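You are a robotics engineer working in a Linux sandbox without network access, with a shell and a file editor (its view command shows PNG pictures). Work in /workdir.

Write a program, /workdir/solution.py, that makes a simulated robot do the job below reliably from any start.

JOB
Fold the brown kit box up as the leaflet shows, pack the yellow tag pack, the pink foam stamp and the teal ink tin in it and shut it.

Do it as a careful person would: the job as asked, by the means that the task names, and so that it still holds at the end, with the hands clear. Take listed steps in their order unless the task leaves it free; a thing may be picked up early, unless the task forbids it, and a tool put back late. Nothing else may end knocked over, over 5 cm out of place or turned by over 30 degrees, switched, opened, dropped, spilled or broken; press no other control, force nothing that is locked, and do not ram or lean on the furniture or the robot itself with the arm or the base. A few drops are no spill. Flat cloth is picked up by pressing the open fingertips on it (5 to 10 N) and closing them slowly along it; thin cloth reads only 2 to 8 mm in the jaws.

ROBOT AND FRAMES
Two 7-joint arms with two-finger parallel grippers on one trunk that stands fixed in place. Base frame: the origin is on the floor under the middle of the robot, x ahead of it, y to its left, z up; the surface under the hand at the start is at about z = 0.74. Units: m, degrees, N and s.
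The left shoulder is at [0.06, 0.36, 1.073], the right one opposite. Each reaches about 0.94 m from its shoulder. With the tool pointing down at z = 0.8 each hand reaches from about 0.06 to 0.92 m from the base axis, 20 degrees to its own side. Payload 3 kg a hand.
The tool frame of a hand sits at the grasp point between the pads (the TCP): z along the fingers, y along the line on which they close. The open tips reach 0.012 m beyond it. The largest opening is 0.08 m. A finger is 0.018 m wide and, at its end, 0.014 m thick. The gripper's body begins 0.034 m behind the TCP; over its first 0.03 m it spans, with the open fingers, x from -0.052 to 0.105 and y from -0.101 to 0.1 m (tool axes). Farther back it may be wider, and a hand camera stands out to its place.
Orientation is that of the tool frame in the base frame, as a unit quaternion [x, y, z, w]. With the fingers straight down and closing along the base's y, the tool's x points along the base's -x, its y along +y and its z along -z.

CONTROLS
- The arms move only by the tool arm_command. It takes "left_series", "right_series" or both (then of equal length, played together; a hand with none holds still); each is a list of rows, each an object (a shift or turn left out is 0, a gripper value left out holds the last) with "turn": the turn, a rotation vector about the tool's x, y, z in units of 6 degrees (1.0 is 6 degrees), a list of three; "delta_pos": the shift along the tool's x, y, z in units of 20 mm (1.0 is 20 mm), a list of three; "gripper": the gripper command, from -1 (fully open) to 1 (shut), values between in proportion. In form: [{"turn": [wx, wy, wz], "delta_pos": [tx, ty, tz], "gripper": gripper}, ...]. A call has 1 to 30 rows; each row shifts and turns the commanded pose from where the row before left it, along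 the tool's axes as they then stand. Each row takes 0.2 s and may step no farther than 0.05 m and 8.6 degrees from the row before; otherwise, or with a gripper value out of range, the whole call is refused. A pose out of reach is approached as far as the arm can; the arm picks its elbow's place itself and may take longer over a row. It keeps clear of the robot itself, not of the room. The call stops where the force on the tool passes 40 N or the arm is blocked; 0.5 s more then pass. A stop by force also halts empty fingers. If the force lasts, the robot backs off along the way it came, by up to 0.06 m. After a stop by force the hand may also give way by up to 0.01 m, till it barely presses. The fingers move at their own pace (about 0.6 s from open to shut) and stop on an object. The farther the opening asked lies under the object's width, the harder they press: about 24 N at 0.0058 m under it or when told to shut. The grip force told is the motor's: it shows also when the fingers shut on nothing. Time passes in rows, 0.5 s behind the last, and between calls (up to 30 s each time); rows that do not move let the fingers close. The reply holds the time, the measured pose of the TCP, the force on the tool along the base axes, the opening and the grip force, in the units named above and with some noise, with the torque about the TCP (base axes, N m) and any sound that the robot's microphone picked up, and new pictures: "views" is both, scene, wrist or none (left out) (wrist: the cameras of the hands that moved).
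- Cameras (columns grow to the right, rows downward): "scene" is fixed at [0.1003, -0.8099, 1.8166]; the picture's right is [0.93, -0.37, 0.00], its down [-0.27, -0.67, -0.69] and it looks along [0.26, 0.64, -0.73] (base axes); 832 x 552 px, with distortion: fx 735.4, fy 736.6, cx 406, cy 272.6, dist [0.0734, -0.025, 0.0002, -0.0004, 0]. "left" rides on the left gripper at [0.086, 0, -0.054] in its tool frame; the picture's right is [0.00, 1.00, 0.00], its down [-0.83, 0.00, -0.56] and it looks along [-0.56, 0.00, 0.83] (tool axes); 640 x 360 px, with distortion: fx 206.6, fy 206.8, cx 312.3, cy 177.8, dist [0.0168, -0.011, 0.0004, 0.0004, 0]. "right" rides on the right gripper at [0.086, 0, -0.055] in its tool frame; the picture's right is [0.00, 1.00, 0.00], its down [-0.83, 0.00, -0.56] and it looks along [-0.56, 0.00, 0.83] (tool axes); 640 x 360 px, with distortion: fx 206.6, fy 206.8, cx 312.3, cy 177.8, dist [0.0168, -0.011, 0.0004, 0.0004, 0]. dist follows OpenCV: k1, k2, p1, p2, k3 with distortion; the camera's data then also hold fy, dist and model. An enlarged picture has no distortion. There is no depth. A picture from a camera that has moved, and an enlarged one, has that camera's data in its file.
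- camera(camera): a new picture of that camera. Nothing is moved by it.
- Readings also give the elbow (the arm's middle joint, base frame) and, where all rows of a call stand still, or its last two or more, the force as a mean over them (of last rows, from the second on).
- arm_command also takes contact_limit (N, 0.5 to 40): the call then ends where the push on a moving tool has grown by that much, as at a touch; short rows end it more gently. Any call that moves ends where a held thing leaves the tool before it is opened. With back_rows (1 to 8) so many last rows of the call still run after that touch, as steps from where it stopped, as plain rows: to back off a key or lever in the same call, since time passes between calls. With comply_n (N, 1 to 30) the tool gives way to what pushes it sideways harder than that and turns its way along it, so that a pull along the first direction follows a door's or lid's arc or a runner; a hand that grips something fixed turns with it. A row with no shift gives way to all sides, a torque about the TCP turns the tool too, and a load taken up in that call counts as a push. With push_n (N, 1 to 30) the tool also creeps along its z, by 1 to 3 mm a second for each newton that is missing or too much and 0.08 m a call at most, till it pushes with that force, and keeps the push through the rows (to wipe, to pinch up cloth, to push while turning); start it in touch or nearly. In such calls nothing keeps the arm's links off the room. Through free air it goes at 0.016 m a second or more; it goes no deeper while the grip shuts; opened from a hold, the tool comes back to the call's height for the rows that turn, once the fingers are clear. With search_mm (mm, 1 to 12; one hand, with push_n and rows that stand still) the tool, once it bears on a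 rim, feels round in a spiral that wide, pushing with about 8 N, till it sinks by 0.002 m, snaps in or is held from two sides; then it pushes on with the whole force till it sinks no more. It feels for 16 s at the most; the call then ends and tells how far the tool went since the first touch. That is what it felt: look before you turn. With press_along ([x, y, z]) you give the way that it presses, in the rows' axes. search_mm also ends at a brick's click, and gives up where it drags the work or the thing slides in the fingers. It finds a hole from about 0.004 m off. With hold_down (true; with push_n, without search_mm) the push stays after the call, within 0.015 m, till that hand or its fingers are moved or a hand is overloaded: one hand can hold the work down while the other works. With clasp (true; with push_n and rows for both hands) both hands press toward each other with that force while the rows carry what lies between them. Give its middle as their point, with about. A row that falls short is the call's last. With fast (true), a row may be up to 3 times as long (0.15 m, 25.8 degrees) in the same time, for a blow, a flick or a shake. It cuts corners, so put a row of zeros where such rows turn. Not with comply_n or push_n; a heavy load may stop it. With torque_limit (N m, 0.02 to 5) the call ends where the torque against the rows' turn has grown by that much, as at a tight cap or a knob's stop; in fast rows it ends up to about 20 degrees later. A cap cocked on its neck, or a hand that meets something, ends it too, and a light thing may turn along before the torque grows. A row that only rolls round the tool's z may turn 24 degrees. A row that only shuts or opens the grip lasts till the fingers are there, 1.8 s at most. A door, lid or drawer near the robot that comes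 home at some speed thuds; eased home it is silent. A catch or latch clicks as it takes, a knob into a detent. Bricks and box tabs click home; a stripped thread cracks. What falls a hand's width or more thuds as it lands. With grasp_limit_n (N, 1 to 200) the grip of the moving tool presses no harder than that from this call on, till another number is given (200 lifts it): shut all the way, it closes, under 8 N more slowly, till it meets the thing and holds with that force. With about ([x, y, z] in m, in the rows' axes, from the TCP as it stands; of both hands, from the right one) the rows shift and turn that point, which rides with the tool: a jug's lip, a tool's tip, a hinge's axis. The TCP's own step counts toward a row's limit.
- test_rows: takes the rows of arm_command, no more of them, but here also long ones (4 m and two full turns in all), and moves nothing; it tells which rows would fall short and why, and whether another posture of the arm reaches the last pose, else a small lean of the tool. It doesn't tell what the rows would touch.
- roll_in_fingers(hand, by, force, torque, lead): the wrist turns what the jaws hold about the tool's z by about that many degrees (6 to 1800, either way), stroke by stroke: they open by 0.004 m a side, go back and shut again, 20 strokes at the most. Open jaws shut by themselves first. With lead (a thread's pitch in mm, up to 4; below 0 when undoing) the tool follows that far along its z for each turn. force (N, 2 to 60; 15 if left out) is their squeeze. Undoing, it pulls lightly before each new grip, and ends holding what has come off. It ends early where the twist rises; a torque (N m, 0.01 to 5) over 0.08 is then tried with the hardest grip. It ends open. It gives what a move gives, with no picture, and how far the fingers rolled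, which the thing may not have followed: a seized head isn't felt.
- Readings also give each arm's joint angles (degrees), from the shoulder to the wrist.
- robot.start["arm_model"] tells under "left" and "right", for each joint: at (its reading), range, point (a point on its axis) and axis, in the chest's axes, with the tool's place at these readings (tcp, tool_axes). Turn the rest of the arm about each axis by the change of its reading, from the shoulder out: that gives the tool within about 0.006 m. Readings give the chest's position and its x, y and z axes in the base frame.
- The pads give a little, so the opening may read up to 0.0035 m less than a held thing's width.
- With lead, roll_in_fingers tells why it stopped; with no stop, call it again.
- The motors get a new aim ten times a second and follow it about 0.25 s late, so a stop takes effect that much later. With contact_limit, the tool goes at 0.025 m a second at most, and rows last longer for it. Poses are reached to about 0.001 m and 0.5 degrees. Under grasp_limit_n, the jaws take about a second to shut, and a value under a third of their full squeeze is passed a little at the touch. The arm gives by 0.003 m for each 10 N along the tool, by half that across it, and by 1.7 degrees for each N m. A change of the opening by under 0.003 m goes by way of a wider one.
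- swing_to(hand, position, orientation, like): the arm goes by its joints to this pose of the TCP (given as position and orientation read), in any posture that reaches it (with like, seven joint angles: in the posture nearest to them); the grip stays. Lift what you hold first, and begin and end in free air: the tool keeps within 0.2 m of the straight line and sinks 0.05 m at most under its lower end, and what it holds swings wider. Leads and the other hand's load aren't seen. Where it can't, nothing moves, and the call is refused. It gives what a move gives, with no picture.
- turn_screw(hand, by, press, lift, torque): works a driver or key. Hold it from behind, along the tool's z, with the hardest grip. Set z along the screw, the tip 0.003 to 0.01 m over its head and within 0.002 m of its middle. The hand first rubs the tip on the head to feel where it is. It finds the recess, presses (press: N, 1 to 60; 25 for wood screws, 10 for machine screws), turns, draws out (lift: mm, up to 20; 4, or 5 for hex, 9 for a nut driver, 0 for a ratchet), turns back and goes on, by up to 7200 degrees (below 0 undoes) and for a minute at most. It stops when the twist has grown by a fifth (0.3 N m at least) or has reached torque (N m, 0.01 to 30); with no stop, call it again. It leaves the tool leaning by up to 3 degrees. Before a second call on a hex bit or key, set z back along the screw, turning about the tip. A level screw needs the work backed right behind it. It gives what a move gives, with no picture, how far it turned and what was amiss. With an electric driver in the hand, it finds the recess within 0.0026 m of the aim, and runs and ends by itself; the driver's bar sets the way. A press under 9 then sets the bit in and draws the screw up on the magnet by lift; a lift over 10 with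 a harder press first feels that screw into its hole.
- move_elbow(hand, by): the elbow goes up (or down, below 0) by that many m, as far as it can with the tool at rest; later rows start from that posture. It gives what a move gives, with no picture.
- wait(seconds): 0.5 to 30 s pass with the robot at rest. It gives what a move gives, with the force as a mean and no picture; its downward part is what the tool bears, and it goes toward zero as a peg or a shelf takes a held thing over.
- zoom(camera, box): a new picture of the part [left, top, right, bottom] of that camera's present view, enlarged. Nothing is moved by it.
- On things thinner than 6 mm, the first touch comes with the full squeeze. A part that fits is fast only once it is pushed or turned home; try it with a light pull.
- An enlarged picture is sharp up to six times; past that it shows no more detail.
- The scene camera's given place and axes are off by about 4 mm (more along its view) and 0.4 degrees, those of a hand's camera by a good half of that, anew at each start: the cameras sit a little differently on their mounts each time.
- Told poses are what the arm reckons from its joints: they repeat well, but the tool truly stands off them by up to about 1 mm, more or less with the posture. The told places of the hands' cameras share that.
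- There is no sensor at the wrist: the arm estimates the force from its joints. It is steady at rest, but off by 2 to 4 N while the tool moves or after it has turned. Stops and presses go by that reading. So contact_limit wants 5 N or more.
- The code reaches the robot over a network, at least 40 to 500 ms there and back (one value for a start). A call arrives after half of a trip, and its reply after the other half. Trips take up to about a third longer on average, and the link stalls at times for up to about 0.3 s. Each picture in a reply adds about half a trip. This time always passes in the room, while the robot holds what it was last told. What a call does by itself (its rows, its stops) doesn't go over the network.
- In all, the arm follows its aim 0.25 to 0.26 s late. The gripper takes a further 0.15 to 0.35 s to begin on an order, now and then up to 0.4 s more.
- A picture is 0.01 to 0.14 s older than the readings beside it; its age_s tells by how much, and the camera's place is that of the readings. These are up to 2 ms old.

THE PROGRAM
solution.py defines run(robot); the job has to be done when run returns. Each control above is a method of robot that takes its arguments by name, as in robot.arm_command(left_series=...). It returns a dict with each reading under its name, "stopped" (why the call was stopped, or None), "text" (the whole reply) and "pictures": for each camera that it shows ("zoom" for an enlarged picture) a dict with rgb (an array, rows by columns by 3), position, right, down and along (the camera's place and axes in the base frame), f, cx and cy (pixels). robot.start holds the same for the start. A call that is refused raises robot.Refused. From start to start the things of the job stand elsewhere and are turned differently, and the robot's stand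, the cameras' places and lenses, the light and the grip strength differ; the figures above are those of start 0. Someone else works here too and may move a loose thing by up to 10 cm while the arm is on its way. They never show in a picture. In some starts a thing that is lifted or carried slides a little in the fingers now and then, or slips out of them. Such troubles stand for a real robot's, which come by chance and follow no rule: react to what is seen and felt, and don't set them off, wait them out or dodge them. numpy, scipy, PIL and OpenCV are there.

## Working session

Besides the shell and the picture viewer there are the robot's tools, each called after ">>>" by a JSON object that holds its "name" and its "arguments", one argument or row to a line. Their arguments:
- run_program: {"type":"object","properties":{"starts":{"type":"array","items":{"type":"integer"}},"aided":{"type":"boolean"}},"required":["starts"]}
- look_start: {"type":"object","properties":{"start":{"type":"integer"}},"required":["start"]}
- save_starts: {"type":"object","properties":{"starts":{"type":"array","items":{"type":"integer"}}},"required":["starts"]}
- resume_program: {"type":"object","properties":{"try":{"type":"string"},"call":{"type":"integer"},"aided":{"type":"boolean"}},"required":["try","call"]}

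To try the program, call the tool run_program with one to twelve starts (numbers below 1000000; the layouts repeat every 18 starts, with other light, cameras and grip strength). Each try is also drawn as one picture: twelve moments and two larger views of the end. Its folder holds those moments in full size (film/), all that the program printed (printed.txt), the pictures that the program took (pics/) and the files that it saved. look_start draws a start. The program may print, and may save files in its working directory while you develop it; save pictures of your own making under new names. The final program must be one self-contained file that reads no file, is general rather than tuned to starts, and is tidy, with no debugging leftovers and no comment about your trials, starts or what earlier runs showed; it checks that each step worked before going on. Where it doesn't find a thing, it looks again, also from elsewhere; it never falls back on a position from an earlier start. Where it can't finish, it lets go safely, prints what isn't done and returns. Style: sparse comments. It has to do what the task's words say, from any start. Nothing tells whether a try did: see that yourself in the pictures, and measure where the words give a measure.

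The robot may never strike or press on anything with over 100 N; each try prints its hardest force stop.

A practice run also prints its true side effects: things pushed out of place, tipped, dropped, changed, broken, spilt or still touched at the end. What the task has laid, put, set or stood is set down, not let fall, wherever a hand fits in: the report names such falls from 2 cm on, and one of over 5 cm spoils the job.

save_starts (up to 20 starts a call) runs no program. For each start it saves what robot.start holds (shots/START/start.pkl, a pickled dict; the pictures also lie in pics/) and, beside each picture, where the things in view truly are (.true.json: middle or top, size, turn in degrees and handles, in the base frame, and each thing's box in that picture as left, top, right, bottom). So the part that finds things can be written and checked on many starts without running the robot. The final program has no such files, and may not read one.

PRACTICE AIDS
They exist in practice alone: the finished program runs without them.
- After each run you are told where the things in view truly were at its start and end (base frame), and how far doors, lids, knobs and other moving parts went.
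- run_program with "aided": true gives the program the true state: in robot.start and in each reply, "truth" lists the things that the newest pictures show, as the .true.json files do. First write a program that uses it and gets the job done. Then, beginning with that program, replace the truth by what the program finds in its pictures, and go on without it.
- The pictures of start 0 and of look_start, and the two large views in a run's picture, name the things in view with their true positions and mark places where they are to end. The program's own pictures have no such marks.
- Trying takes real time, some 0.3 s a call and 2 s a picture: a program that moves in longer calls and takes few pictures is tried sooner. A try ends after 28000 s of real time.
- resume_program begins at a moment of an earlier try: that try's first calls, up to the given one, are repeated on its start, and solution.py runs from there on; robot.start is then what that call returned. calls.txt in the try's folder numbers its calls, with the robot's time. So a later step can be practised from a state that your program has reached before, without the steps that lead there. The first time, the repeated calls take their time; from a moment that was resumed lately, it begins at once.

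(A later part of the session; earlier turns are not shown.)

```bash
cd /workdir/dev; cat f_eyes.py
```

```text
# ---------------------------------------------------------------- seeing

PRINT = len(PANELS) + 1                     # label of the print on the lid's outside


def draw_blank():
    """The flat blank as a picture of panel numbers, 1 mm a pixel."""
    labels = np.zeros((700, 320), np.uint8)
    for label, part in enumerate(PANELS.values(), 1):
        cv2.fillPoly(labels, [np.int32((part.outline * 1000 + (160, 350)) * 16)], label, shift=4)
    return labels


def edge_points(outline, spacing=0.005):
    """Points along an outline and their outward normals."""
    points, normals = [], []
    turn = np.sign(cv2.contourArea(np.float32(outline), True))
    for a, b in zip(outline, np.roll(outline, -1, 0)):
        count = int(np.linalg.norm(b - a) / spacing)
        for i in range(count):
            points.append(a + (b - a) * (i + 0.5) / count)
            normals.append(turn * np.array([b[1] - a[1], a[0] - b[0]]) / np.linalg.norm(b - a))
    return np.pad(points, ((0, 0), (0, 1))), np.pad(normals, ((0, 0), (0, 1)))


BLANK = draw_blank()
EDGES = [edge_points(part.outline) for part in PANELS.values()]


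def fold_up(state):
    """Where each panel's mid-plane lies in the base frame; state: x, y, yaw and the hinge angles."""
    frames = {"base": (rot(EZ, state[2]), np.array([state[0], state[1], BOARD_Z + HALF]))}
    for name, angle in zip(HINGES, state[3:]):
        parent, outward, crease, _ = PANELS[name]
        (R, t), turn = frames[parent], rot((outward[1], -outward[0], 0), angle)
        frames[name] = R @ turn, t + crease * R @ (outward - turn @ outward)
    return list(frames.values())


def cast(frames, eye, rays):
    """The number of the panel that each ray meets first, or 0."""
    depth, labels = np.full(len(rays), np.inf), np.zeros(len(rays), int)
    for label, (name, (R, t)) in enumerate(zip(PANELS, frames), 1):
        o, d = (eye - t) @ R, rays @ R
        s = -o[2] / np.where(d[:, 2] == 0, 1e-9, d[:, 2])
        x, y = 1000 * (o[0] + s * d[:, 0]), 1000 * (o[1] + s * d[:, 1])
        hit = (s > 0) & (s < depth) & (BLANK[np.clip(y + 350.5, 0, 699).astype(int), np.clip(x + 160.5, 0, 319).astype(int)] == label)
        depth[hit], labels[hit] = s[hit], label
        if name == "lid" and o[2] < 0:
            labels[hit & (abs(x) < 78) & (abs(y + 211) < 67)] = PRINT
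    return labels


def meet_level(eye, rays, height=0.0):
    return eye + rays * (BOARD_Z + height - eye[2]) / np.minimum(rays[:, 2:], -1e-3)


class View:
    """A hand camera's picture without its distortion. `mounts` correct the cameras' told places and turns."""

    def __init__(self, picture, hand, width, mounts, origin):
        self.hand, self.mounts = hand, mounts
        self.told = np.array(picture["position"]), np.array([picture[axis] for axis in ("right", "down", "along")]).T
        self.focal, self.centre = np.array([picture["f"], picture.get("fy", picture["f"])]), np.array([picture["cx"], picture["cy"]])
        K = np.r_[np.c_[np.diag(self.focal), self.centre], [EZ]]
        self.rgb = cv2.GaussianBlur(cv2.undistort(np.float32(picture["rgb"]), K, np.array(picture["dist"])), (0, 0), 0.7)
        self.free = self.clear_of_fingers(width)
        logs = np.log(self.rgb + 4) - self.board_colour(origin)
        self.shade = shade = logs[..., 1]
        red, blue = logs[..., 0] - shade, logs[..., 2] - shade
        self.card = np.clip((red - blue - 0.22) / 0.14, 0, 1) * (red > 0.06) * (red < 0.5) * (blue < -0.05) * (red + blue > -0.4)
        self.colour = {"pink": (red > 0.3) & (blue > 0.03), "teal": (red < -0.2) & (shade > -0.1), "wood": red - blue > 0.55,
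                       "yellow": (red + blue < -0.33) & (red > -0.1) & (shade > 0.6), "white": (shade > 0.6) & (red < 0.12)}

    def clear_of_fingers(self, width):
        free = np.zeros(self.rgb.shape[:2], np.uint8)
        free[4:-4, 4:-4] = 1
        for side in (1, -1):
            finger = grid((-.011, .011), side * (width / 2 + np.array([-.002, .016])), .003)
            finger += grid((-.016, .022), side * (width / 2 + np.array([0, .04])), -.05)
            q = (np.array(finger) - CAMERA) @ np.array([EY, (-0.829, 0, -0.559), (-0.559, 0, 0.829)]).T
            cv2.fillConvexPoly(free, cv2.convexHull(np.int32(q[:, :2] / q[:, 2:] * self.focal + self.centre)), 0)
        return free > 0

    def board_colour(self, origin):
        """The black board takes out the colour cast: it is the least brown of what is dark round the box."""
        spots = self.project(origin + grid(np.arange(-0.12, 0.2, 0.008), np.arange(-0.4, 0.55, 0.008), 0))
        logs = np.log(self.sample(cv2.blur(self.rgb, (7, 7)), spots)[self.sample(self.free, spots) > 0.99] + 4)
        if len(logs) < 50:
            raise Hitch("the board is out of view")
        logs = logs[logs[:, 1] < np.percentile(logs[:, 1], 10) + 0.35]
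        brown = logs[:, 0] - logs[:, 2]
        return np.median(logs[brown < np.percentile(brown, 15) + 0.1], 0)

    def camera(self, mount=None):
        mount = self.mounts[self.hand] if mount is None else mount
        return self.told[0] + self.told[1] @ mount[:3], self.told[1] @ rot(mount[3:], 1)

    def project(self, points, mount=None):
        eye, R = self.camera(mount)
        q = (points - eye) @ R
        return q[..., :2] / np.maximum(q[..., 2:], 1e-3) * self.focal + self.centre

    def rays(self, pixels):
        eye, R = self.camera()
        return eye, np.c_[(pixels - self.centre) / self.focal, np.ones(len(pixels))] @ R.T

    def sample(self, image, pixels):
        return cv2.remap(np.float32(image), np.float32(pixels).reshape(len(pixels), -1, 2), None, cv2.INTER_LINEAR).reshape(*pixels.shape[:-1], *image.shape[2:])

    def focus(self, state, margin):
        """Choose the pixels round the box that `misfit` compares."""
        corners = np.concatenate([np.pad(part.outline, ((0, 0), (0, 1))) @ R.T + t for part, (R, t) in zip(PANELS.values(), fold_up(state))])
        near = np.zeros(self.free.shape, np.uint8)
        around = corners[:, None] + margin * np.r_[np.eye(3), -np.eye(3)[:2]]
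        cv2.fillConvexPoly(near, cv2.convexHull(np.int32(self.project(around.reshape(-1, 3)).clip(-3000, 3000))), 1)
        v, u = np.nonzero(near & self.free)
        keep = (v % 3 == 0) & ((u + 2 * v // 3) % 5 == 0)
        self.chosen = self.rays(np.c_[u, v][keep]), self.card[v, u][keep], self.shade[v, u][keep]

    def misfit(self, frames, trust=1):
        """Counts card where there should be none (as far as the backdrop is trusted), the reverse, and uneven light within a panel."""
        rays, card, shade = self.chosen
        labels = cast(frames, *rays)
        face = (labels > 0) & (labels < PRINT)
        mean = np.bincount(labels, card * shade) / (np.bincount(labels, card) + 1e-6)
        return np.where(face, 1 - card + 0.7 * card * np.minimum(abs(shade - mean[labels]) / 0.4, 1), card * trust).sum()

    def find_steps(self, pixels, normals, reach):
        """How far along each normal the colour changes most, and whether it is a clear step."""
        offsets = np.arange(-reach - 1, reach + 1.1, 0.5)
        line = pixels[:, None] + offsets[:, None] * normals[:, None]
        along = normals[:, None, ::-1] * (1, -1)
        colours = sum(self.sample(self.rgb, line + k * along) for k in (-1.5, 0, 1.5)) / 3
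        slope = np.linalg.norm(colours[:, 2:] - colours[:, :-2], axis=2)
        best = (slope * np.exp(-0.5 * (offsets[1:-1] / reach) ** 2))[:, 1:-1].argmax(1) + 1
        a, b, c = (slope[np.arange(len(best)), best + k] for k in (-1, 0, 1))
        peak = (b >= np.maximum(a, c)) & (b > 5)
        return offsets[best + 1] + 0.25 * (a - c) / np.minimum(a - 2 * b + c, -1e-6), peak

    def match_edges(self, frames, reach):
        """Pair the model's edges that stand out in this view with colour steps in the picture."""
        eye, parts = self.camera()[0], []
        for index, ((R, t), (points, normals)) in enumerate(zip(frames, EDGES)):
            toward = (eye - t) @ R - points
            rim_seen = (toward * normals).sum(1) > 0
            points = points + np.outer(np.sign(toward[:, 2]) * HALF * np.where(rim_seen, -np.clip(1.5 * normals @ R[2], 0, 1), 1), EZ)
            pixels, beside, ahead = (self.project((points + 0.001 * way) @ R.T + t) for way in (0, normals, np.cross(normals, EZ)))
            across = (ahead - pixels)[:, ::-1] * (1, -1)
            across /= np.linalg.norm(across, axis=1, keepdims=True) + 1e-9
            across *= np.sign(((beside - pixels) * across).sum(1, keepdims=True))
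            parts.append((np.full(len(points), index), points, pixels, across, np.linalg.norm(ahead - pixels, axis=1)))
        index, points, pixels, across, spacing = map(np.concatenate, zip(*parts))
        inside, outside = (cast(frames, *self.rays(pixels + k * across)) for k in (-3, 4))
        upward = np.array([R[:, 2] for R, _ in frames])
        bent = abs((upward[index] * upward[np.minimum(outside, PRINT - 1) - 1]).sum(1)) < 0.7
        seen = (inside == index + 1) & ((outside == 0) | bent & (outside < PRINT))
        seen &= self.sample(self.free, pixels[:, None] + reach * across[:, None] * [[-1.3], [1.3]]).min(1) > 0.99
        offset, clear = self.find_steps(pixels, across, reach)
        weight = clear * np.sqrt(np.minimum(spacing, 1)) * np.where(outside == 0, 1, 0.4)
        return [values[seen] for values in (index, points, across, (pixels * across).sum(1) + offset, outside == 0, weight)]

    def edge_errors(self, match, frames, mount=None):
        index, points, across, target = match[:4]
        Rs, ts = map(np.array, zip(*frames))
        return (self.project(np.einsum("nij,nj->ni", Rs[index], points) + ts[index], mount) * across).sum(1) - target

    def match_item(self, item, colour, middle, span, pitch, yaws):
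        """The best place for the item's top face on a level grid round `middle`: (score, place, yaw)."""
        steps = np.arange(-round(span / pitch), round(span / pitch) + 1) * pitch
        places = middle + np.dstack([*np.meshgrid(steps, steps), np.zeros((len(steps),) * 2)])
        pixels = self.project(places + item.height * EZ)
        seen, own, white = (self.sample(mask & self.free, pixels) for mask in (True, self.colour[colour], self.colour["white"] & ~self.colour[colour]))
        disc = cv2.getStructuringElement(cv2.MORPH_ELLIPSE, (2 * round(0.022 / pitch) + 1,) * 2)
        white = np.minimum(white, cv2.morphologyEx(np.float32(own > 0.3), cv2.MORPH_CLOSE, disc))       # labels, not the table
        steps = np.arange(-round(0.058 / pitch), round(0.058 / pitch) + 1) * pitch
        best = (0, middle, 0)
        for yaw in yaws:
            depth = -outline_distance(np.dstack(np.meshgrid(steps, steps)) @ rot(EZ, yaw)[:2, :2], item.half, item.corner)
            face, core, rim = (np.clip(0.5 + (depth - inset) / pitch, 0, 1) for inset in (0, 0.0055, -0.007))
            terms = ((own, 3 * face - rim), (white, 1.3 * face + 0.7 * core), (seen, -face), (own, face))
            *parts, share = (cv2.filter2D(image, -1, np.float32(kernel / face.sum()), borderType=cv2.BORDER_CONSTANT) for image, kernel in terms)
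            score = sum(parts) * np.minimum(share / 0.2, 1)
            at = np.unravel_index(score.argmax(), score.shape)
            best = max(best, (score[at], places[at], yaw), key=lambda option: option[0])
        return best

    def find_item(self, item, colour, middle, span):
        yaws = np.arange(0, item.symmetry, 15)
        _, place, yaw = self.match_item(item, colour, middle, span, 0.004, yaws)
        return self.match_item(item, colour, place, 0.08, 0.001, yaw + np.arange(-10, 11, 2) if len(yaws) > 1 else yaws)


def fit_edges(views, state, spread, mounts=None):
    """Fit the state, and the cameras' mounts if given, to the edges; `spread` tells how far each value may stray.

    Also gives the share of the model's edges that the pictures bear out.
    """
    mounts = mounts or {}
    start = np.r_[state, np.zeros(6 * len(mounts))]
    scale = np.r_[spread, (0.0018, 0.0018, 0.003, 0.2, 0.2, 0.15) * len(mounts)]

    def unpack(step):
        values = start + step * scale
        return values[:len(state)], dict(zip(mounts, values[len(state):].reshape(-1, 6)))

    def errors(step):
        state, tried = unpack(step)
        frames = fold_up(state)
        return np.concatenate([view.edge_errors(match, frames, tried.get(view.hand)) for view, match in zip(views, matches)])
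    step = np.zeros(len(start))
    for reach in (6, 4, 3):
        matches = [view.match_edges(fold_up(unpack(step)[0]), reach) for view in views]
        outer, weight = (np.concatenate([match[k] for match in matches]) for k in (4, 5))
        step = least_squares(lambda step: np.r_[weight * np.arctan(errors(step)) / 1.5, step], step, method="lm", max_nfev=10 * len(step)).x
        mounts.update(unpack(step)[1])
    DBG[:] = matches  #D
    return unpack(step)[0], (outer & (weight > 0) & (abs(errors(step)) < 1.5)).sum() / max(outer.sum(), 60)
DBG = []  #D


def with_angles(state, angles):
    return np.r_[state[:3], [angles.get(hinge, now) for hinge, now in zip(HINGES, state[3:])]]


def fit_regions(views, state, outcomes, span):
    """Coarse fit: try each outcome, slide the box about and run the hinges that may have moved through their range."""
    def cost(state):
        frames = fold_up(state)
        return sum(view.misfit(frames) for view in views)

    def slide(state, stride):
        least = cost(state)
        while stride > 0.0015:
            tries = [state + np.pad(sign * stride * way, (0, len(HINGES))) for way in np.diag([1, 1, 250]) for sign in (1, -1)]
            costs = [cost(tried) for tried in tries]
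            if min(costs) < least:
                state, least = tries[np.argmin(costs)], min(costs)
            else:
                stride /= 2
        return state
    for view in views:
        view.focus(state, 0.08 + span)
    shifts = np.arange(-round(span / 0.05), round(span / 0.05) + 1) * 0.05
    starts = [with_angles(state, outcome) + np.pad((dx, dy), (0, len(state) - 2)) for outcome in [{}, *outcomes] for dx in shifts for dy in shifts]
    state = min((slide(start, 0.008 + span / 8) for start in sorted(starts, key=cost)[:3]), key=cost)
    for hinge in [hinge for hinge in HINGES if any(hinge in outcome for outcome in outcomes)]:
        now = state[3 + HINGES.index(hinge)]
        angles = [now, *range(-24 if "ear" in hinge else 0, 97, 6)]
        state = with_angles(state, {hinge: min(angles, key=lambda a: cost(with_angles(state, {hinge: a})) + min(0.5 * abs(a - now), 15))})
    return slide(state, 0.002)


class Eyes:
    """Keeps track of the box's place (in the rig), its hinge angles, the items and the board."""

    def __init__(self, rig):
        self.rig, self.mounts = rig, {hand: np.zeros(6) for hand in HANDS}
        self.angle, self.fixed, self.items = dict.fromkeys(HINGES, 0.0), {}, {}
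        self.board, self.leaflet, self.board_end = None, None, np.inf
        self.fallen = {}                    # items known only by their outline, and its symmetry

    def look(self, *hands, pictures=None):
        pictures = pictures or {hand: self.rig.call("camera", camera=hand)["pictures"][hand] for hand in hands}
        return [View(pictures[hand], hand, self.rig.width(hand), self.mounts, self.rig.origin) for hand in hands]

    def state(self):
        return with_angles(np.r_[self.rig.origin[:2], heading(self.rig.axes), list(self.angle.values())], self.fixed)

    def adopt(self, state):
        self.rig.origin, self.rig.axes = np.array([state[0], state[1], BOARD_Z]), rot(EZ, state[2])
        self.angle = dict(zip(HINGES, state[3:]))

    def misfit(self, views, state):
        """Beyond the board there may be other brown things."""
        frames, (edge, axes) = fold_up(state), self.board
        across = [(meet_level(*view.chosen[0]) - edge) @ axes[:, 0] for view in views]
        return np.mean([view.misfit(frames, np.where((x > 0) & (x < self.leaflet), 1, 0.05)) for view, x in zip(views, across)])

    def locate(self, views, outcomes=(), spans=(0, 0.15)):
        """Find the box near its last place, else farther off; `outcomes` are the hinge angles that it may have now."""
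        outcomes = [{hinge: angle for hinge, angle in outcome.items() if hinge not in self.fixed} for outcome in outcomes]
        spread = [0.05 if hinge in self.fixed else 4 if any(hinge in outcome for outcome in outcomes) else 0.5 for hinge in HINGES]
        for span in spans:
            coarse = fit_regions(views, self.state(), outcomes, span)
            before = self.state()
            starts = coarse, np.r_[before[:3], coarse[3:]], *(with_angles(np.r_[coarse[:3], before[3:]], outcome) for outcome in [{}, *outcomes])
            fits = [fit_edges(views, start, np.r_[0.01, 0.01, 3, spread]) for start in np.unique(starts, axis=0)]
            self.fits = [(*fit, self.misfit(views, fit[0])) for fit in fits]  #D
            state, support = max(fits, key=lambda fit: fit[1] - self.misfit(views, fit[0]) / 1000)
            self.support = support  #D
            if support > 0.5:
                self.adopt(state)
                return True
        return False

    def follow(self, views, angles):
        """Correct the box's place from a close view in which the hinges are held at these angles."""
        spread = [0.05 if hinge in self.fixed else 3 for hinge in HINGES]
        starts = [with_angles(self.state(), angles) + np.pad((0, dy, turn), (0, len(HINGES))) for dy, turn in product((0, 0.004), (0, 3))]
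        state, support = max((fit_edges(views, start, np.r_[0.003, 0.003, 2, spread]) for start in starts), key=lambda fit: fit[1])
        self.support = support  #D
        if support > 0.3:
            state[:2] -= np.clip((state - self.state())[:2] / 2, -0.002, 0.002)       # a single view is itself unsure by this much
            self.adopt(state)

    def find_blank(self, views, span):
        """Views of the flat blank with the hands turned different ways also show how the cameras sit on them."""
        self.mounts.update({hand: np.zeros(6) for hand in HANDS})
        state = fit_regions(views, self.state(), [], span)
        state, support = fit_edges(views, state, np.r_[0.01, 0.01, 3, [0.05] * len(HINGES)], self.mounts)
        self.support = support  #D
        if support > 0.7:
            self.adopt(state)
        return support > 0.7

    def find_board(self, views):
        """The board's near edge beside the blank, how far beyond it the leaflet's foot stands, and the board's end behind the items."""
        rig = self.rig

        def border(way, steps, lines):
            """Where it turns light, going this way along each line: the distance and the turn of that border."""
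            found = []
            for view in views:
                spots = steps[:, None, None] * way + lines[:, None] * np.cross(EZ, way)
                pixels = view.project(spots @ rig.axes.T + rig.origin)
                light = view.sample(view.rgb[..., 2], pixels)
                rise = (light[4:] - light[:-4]) * (view.sample(view.free, pixels) > 0.99)[4:] * (light[:-4] > 0)
                least = 0.2 * np.median(view.rgb[view.shade > 0.8])
                found += [(steps[i + 2], line) for line, i, most in zip(lines, rise.argmax(0), rise.max(0)) if most > least]
            if len(found) < 10:
                raise Hitch("the board's edge or the leaflet is not to be seen")
            slope, distance = theilslopes(*np.array(found).T, method="joint")[:2]
            return distance, np.degrees(-np.arctan(slope))
        (edge, turn), (leaflet, _) = (border(way, np.arange(0.148, 0.3, 0.001), np.arange(-0.16, 0.16, 0.01)) for way in (-EX, EX))
        self.board, self.leaflet = (rig.origin - edge * rig.axes[:, 0], rig.axes @ rot(EZ, turn)), leaflet + edge
        with suppress(Hitch):
            self.board_end = border(EY, np.arange(0.3, 0.55, 0.001), np.arange(-0.15, 0.15, 0.01))[0]

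    def ground(self, place):
        """The level under an item: the box's base lies above the board, the table below it."""
        if (abs(self.rig.axes.T @ (place - self.rig.origin))[:2] < (SIDE_X, EAR_Y)).all():
            return 2 * HALF
        x, y, _ = (place - self.board[0]) @ self.board[1]
        return np.interp(max(-x, y - self.board_end), (0, 0.02, 0.028), (0, -0.003, -0.006))

    def find_items(self, views, names=ITEMS):
        """Note where these items are seen; gives their names."""
        seen = set()
        for name in names:
            item = ITEMS[name]
            found = [(*view.find_item(item, item.colour, self.rig.origin + (0, 0.25, 0), 0.45), view) for view in views]
            score, place, yaw, view = max(found, key=lambda option: option[0])
            self.scores = {**getattr(self, "scores", {}), name: score}  #D
            if score > 0.4:
                sight = place + item.height * EZ - view.camera()[0]
                self.items[name] = place + sight * self.ground(place) / sight[2], yaw
                self.fallen.pop(name, None)
                seen.add(name)
        return seen

    def find_fallen(self, view, name):
        """Note where an item lies on whatever face, by its outline in a view from straight above."""
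        item, (edge, axes), at = ITEMS[name], self.board, np.nonzero(view.free)
        rays, shade = view.rays(np.c_[at[::-1]]), view.shade[at]
        spots, on_box = meet_level(*rays, item.height), cast(fold_up(self.state()), *rays) > 0
        plain = view.colour[item.plain][at] & (shade > np.median(np.r_[shade[on_box], 0.5]))
        others = [other for other in ITEMS if other != name]
        self.find_items([view], others)
        for other in others:
            place, yaw = self.items[other]
            plain &= outline_distance(((spots - place) @ rot(EZ, yaw))[:, :2], ITEMS[other].half, ITEMS[other].corner) > 0.005
        x, y, _ = ((spots - edge) @ axes).T
        on_board = (x > 0.01) & (x < self.leaflet - 0.02) & (y < self.board_end - 0.01) & ((spots - self.rig.origin) @ axes[:, 1] > BACK_Y)
        mask = np.zeros(view.free.shape, np.uint8)
        mask[at] = (plain | view.colour[item.colour][at]) & on_board
        mask = cv2.morphologyEx(cv2.morphologyEx(mask, cv2.MORPH_OPEN, np.ones((3, 3))), cv2.MORPH_CLOSE, np.ones((7, 7)))
        DBG[:] = [mask]  #D
        boxes = [cv2.minAreaRect(np.float32(1000 * meet_level(*view.rays(contour[:, 0]), item.height)[:, :2]))
                 for contour in cv2.findContours(mask, cv2.RETR_EXTERNAL, cv2.CHAIN_APPROX_SIMPLE)[0]]
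        boxes = [box for box in boxes if min(box[1]) > 12 and 35 < max(box[1]) < 120]
        if not boxes:
            return False
        middle, sides, yaw = max(boxes, key=lambda box: np.prod(box[1]))
        place, off = np.r_[np.divide(middle, 1000), BOARD_Z], abs(np.divide(sides, 1000) - 2 * item.half[0])
        crosswise = np.abs(sincos(yaw - heading(self.rig.axes)))        # in doubt it still lies as it was carried
        self.items[name] = place + self.ground(place) * EZ, yaw + 90 * (off + 0.015 * crosswise).argmin()
        self.fallen[name] = item.symmetry if off.max() < 0.008 else 180
        print("fallen", np.round(sides), item_error(self, name))  #D
        return True
```

```bash
cd /workdir/runs/072_start212; tail -130 calls.txt | cut -c1-200; ls pics | tail -70
```

```text
304 570.1 s arm_command
305 572.6 s arm_command
306 573.9 s move_elbow
307 577.2 s arm_command
308 577.4 s camera
309 579.6 s arm_command
310 581.3 s arm_command
311 583.6 s arm_command
312 584.9 s arm_command
313 590.2 s arm_command
314 591.9 s arm_command
315 592.8 s arm_command
316 595.5 s arm_command
317 597.0 s move_elbow
318 597.2 s camera
319 597.5 s camera
320 606.7 s arm_command
321 608.0 s arm_command
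322 608.2 s camera
323 608.5 s camera
324 613.4 s arm_command
325 614.9 s arm_command
326 615.1 s camera
327 615.4 s camera
328 621.5 s arm_command
329 622.7 s arm_command
330 623.6 s arm_command
331 625.3 s arm_command
332 625.5 s camera
333 625.8 s camera
334 627.9 s arm_command
335 629.1 s arm_command
336 630.2 s arm_command
337 631.9 s arm_command
338 632.1 s camera
339 632.4 s camera
340 634.4 s arm_command
341 635.7 s arm_command
342 636.6 s arm_command
343 638.3 s arm_command
344 638.5 s camera
345 638.8 s camera
346 640.2 s arm_command
347 641.3 s arm_command
348 641.5 s camera
349 641.8 s camera
350 644.9 s arm_command
351 646.3 s arm_command
352 646.5 s camera
353 646.8 s camera
354 652.4 s arm_command
355 653.6 s arm_command
356 654.5 s arm_command
357 656.2 s arm_command
358 656.4 s camera
359 656.7 s camera
360 660.2 s arm_command
361 661.5 s arm_command
362 661.6 s camera
363 662.0 s camera
364 664.9 s arm_command
365 666.2 s arm_command
366 666.4 s camera
367 666.7 s camera
368 669.9 s arm_command
369 671.4 s arm_command
370 671.6 s camera
371 671.9 s camera
372 676.2 s arm_command
373 677.7 s arm_command
374 677.9 s camera
375 678.2 s camera
376 683.5 s arm_command
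377 684.8 s arm_command
378 686.2 s arm_command
379 687.9 s arm_command
380 688.1 s camera
381 688.4 s camera
382 692.9 s arm_command
383 694.2 s arm_command
384 694.4 s camera
385 694.7 s camera
386 699.6 s arm_command
387 701.0 s arm_command
388 701.2 s camera
389 701.5 s camera
390 704.6 s arm_command
391 706.1 s arm_command
392 706.3 s camera
393 706.6 s camera
394 710.7 s arm_command
395 712.2 s arm_command
396 712.4 s camera
397 712.7 s camera
398 718.5 s arm_command
399 719.7 s arm_command
400 720.6 s arm_command
401 722.5 s arm_command
402 722.6 s camera
403 723.0 s camera
404 725.1 s arm_command
405 726.8 s arm_command
406 728.2 s arm_command
407 729.9 s arm_command
408 730.1 s camera
409 730.4 s camera
410 732.5 s arm_command
411 733.7 s arm_command
412 735.1 s arm_command
413 736.8 s arm_command
414 737.0 s camera
415 737.3 s camera
416 740.3 s arm_command
417 741.6 s arm_command
418 741.8 s camera
419 742.1 s camera
420 745.5 s arm_command
421 747.2 s arm_command
422 747.4 s camera
423 747.6 s camera
424 750.9 s arm_command
425 752.4 s arm_command
426 752.5 s camera
427 752.9 s camera
428 756.1 s arm_command
429 757.4 s arm_command
430 757.6 s camera
431 757.9 s camera
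432 763.7 s arm_command
433 764.6 s arm_command
401_right.json
401_right.png
406_left.json
406_left.png
407_right.json
407_right.png
410_left.json
410_left.png
411_right.json
411_right.png
414_left.json
414_left.png
415_right.json
415_right.png
418_left.json
418_left.png
419_right.json
419_right.png
423_left.json
423_left.png
424_right.json
424_right.png
429_left.json
429_left.png
430_right.json
430_right.png
433_left.json
433_left.png
434_right.json
434_right.png
437_left.json
437_left.png
438_right.json
438_right.png
441_left.json
441_left.png
442_right.json
442_right.png
446_left.json
446_left.png
447_right.json
447_right.png
452_left.json
452_left.png
453_right.json
453_right.png
458_left.json
458_left.png
459_right.json
459_right.png
464_left.json
464_left.png
465_right.json
465_right.png
468_left.json
468_left.png
469_right.json
469_right.png
472_left.json
472_left.png
473_right.json
473_right.png
477_left.json
477_left.png
478_right.json
478_right.png
481_left.json
481_left.png
482_right.json
482_right.png
```

View /workdir/runs/072_start212/film.png

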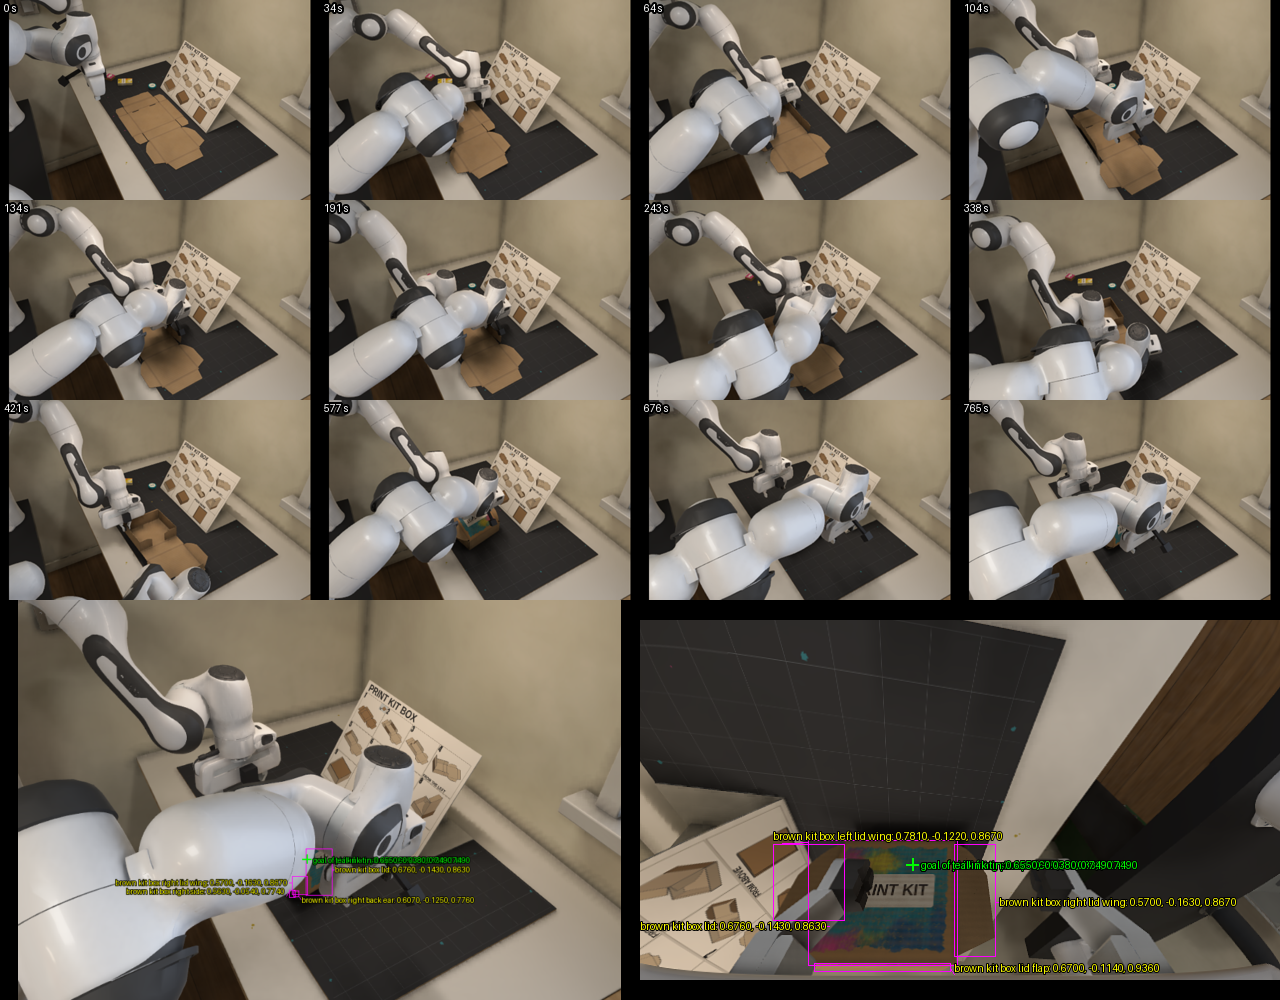

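```bash
cd /workdir/runs/072_start212; ls pics/*.png | tr '\n' ' ' | sed 's/pics\///g'; echo; grep -n camera calls.txt | awk '{print $1,$2}' | tr '\n' ';'; cat /workdir/dev/sheet.py
```

```text
000_left.png 000_right.png 000_scene.png 006_left.png 007_right.png 011_left.png 022_left.png 023_right.png 039_left.png 040_right.png 055_left.png 056_right.png 072_left.png 073_right.png 099_left.png 100_right.png 132_left.png 133_right.png 154_left.png 155_right.png 167_left.png 168_right.png 185_left.png 186_right.png 201_left.png 202_right.png 223_left.png 224_right.png 239_left.png 240_right.png 252_left.png 253_right.png 272_left.png 273_right.png 279_left.png 281_left.png 294_left.png 295_right.png 301_left.png 303_left.png 316_left.png 317_right.png 324_left.png 326_left.png 338_left.png 339_right.png 354_left.png 364_left.png 365_right.png 369_left.png 370_right.png 373_left.png 374_right.png 379_left.png 380_right.png 385_left.png 386_right.png 391_left.png 392_right.png 396_left.png 397_right.png 400_left.png 401_right.png 406_left.png 407_right.png 410_left.png 411_right.png 414_left.png 415_right.png 418_left.png 419_right.png 423_left.png 424_right.png 429_left.png 430_right.png 433_left.png 434_right.png 437_left.png 438_right.png 441_left.png 442_right.png 446_left.png 447_right.png 452_left.png 453_right.png 458_left.png 459_right.png 464_left.png 465_right.png 468_left.png 469_right.png 472_left.png 473_right.png 477_left.png 478_right.png 481_left.png 482_right.png 
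5:5 9.3;6:6 9.6;9:9 13.5;17:17 28.8;18:18 29.1;30:30 57.6;31:31 57.9;42:42 86.5;43:43 86.8;56:56 105.6;57:57 105.8;77:77 149.3;78:78 149.6;105:105 205.7;106:106 205.9;124:124 249.5;125:125 249.8;136:136 264.7;137:137 265.0;152:152 295.7;153:153 296.0;166:166 326.8;167:167 327.1;186:186 365.1;187:187 365.4;201:201 393.3;202:202 393.6;213:213 410.6;214:214 410.9;231:231 446.4;232:232 446.7;238:238 454.0;240:240 456.4;252:252 477.9;253:253 478.2;259:259 485.7;261:261 488.1;273:273 511.1;274:274 511.4;280:280 519.5;282:282 522.0;294:294 543.0;295:295 543.3;308:308 577.4;318:318 597.2;319:319 597.5;322:322 608.2;323:323 608.5;326:326 615.1;327:327 615.4;332:332 625.5;333:333 625.8;338:338 632.1;339:339 632.4;344:344 638.5;345:345 638.8;348:348 641.5;349:349 641.8;352:352 646.5;353:353 646.8;358:358 656.4;359:359 656.7;362:362 661.6;363:363 662.0;366:366 666.4;367:367 666.7;370:370 671.6;371:371 671.9;374:374 677.9;375:375 678.2;380:380 688.1;381:381 688.4;384:384 694.4;385:385 694.7;388:388 701.2;389:389 701.5;392:392 706.3;393:393 706.6;396:396 712.4;397:397 712.7;402:402 722.6;403:403 723.0;408:408 730.1;409:409 730.4;414:414 737.0;415:415 737.3;418:418 741.8;419:419 742.1;422:422 747.4;423:423 747.6;426:426 752.5;427:427 752.9;430:430 757.6;431:431 757.9;import sys
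from PIL import Image, ImageDraw
def sheet(files, cols, out='/tmp/s.png', w=None):
    ims=[Image.open(f).convert('RGB') for f in files]
    w=w or min(1664//cols, max(i.width for i in ims))
    ims=[i.resize((w,int(i.height*w/i.width)),Image.LANCZOS) for i in ims]
    h=max(i.height for i in ims)
    S=Image.new('RGB',(w*cols,h*((len(ims)+cols-1)//cols)))
    for k,(i,f) in enumerate(zip(ims,files)):
        ImageDraw.Draw(i).text((4,4),f.split('/')[-1],fill=(255,255,0))
        S.paste(i,(w*(k%cols),h*(k//cols)))
    S.save(out)
if __name__=='__main__':
    sheet(sys.argv[2:],int(sys.argv[1]))
```

```bash
cd /workdir/runs/072_start212/pics; python3 /workdir/dev/sheet.py 3 338_left.png 339_right.png 354_left.png 364_left.png 365_right.png 369_left.png 370_right.png 373_left.png 374_right.png 379_left.png 380_right.png 391_left.png
```

```text
(no output)
```

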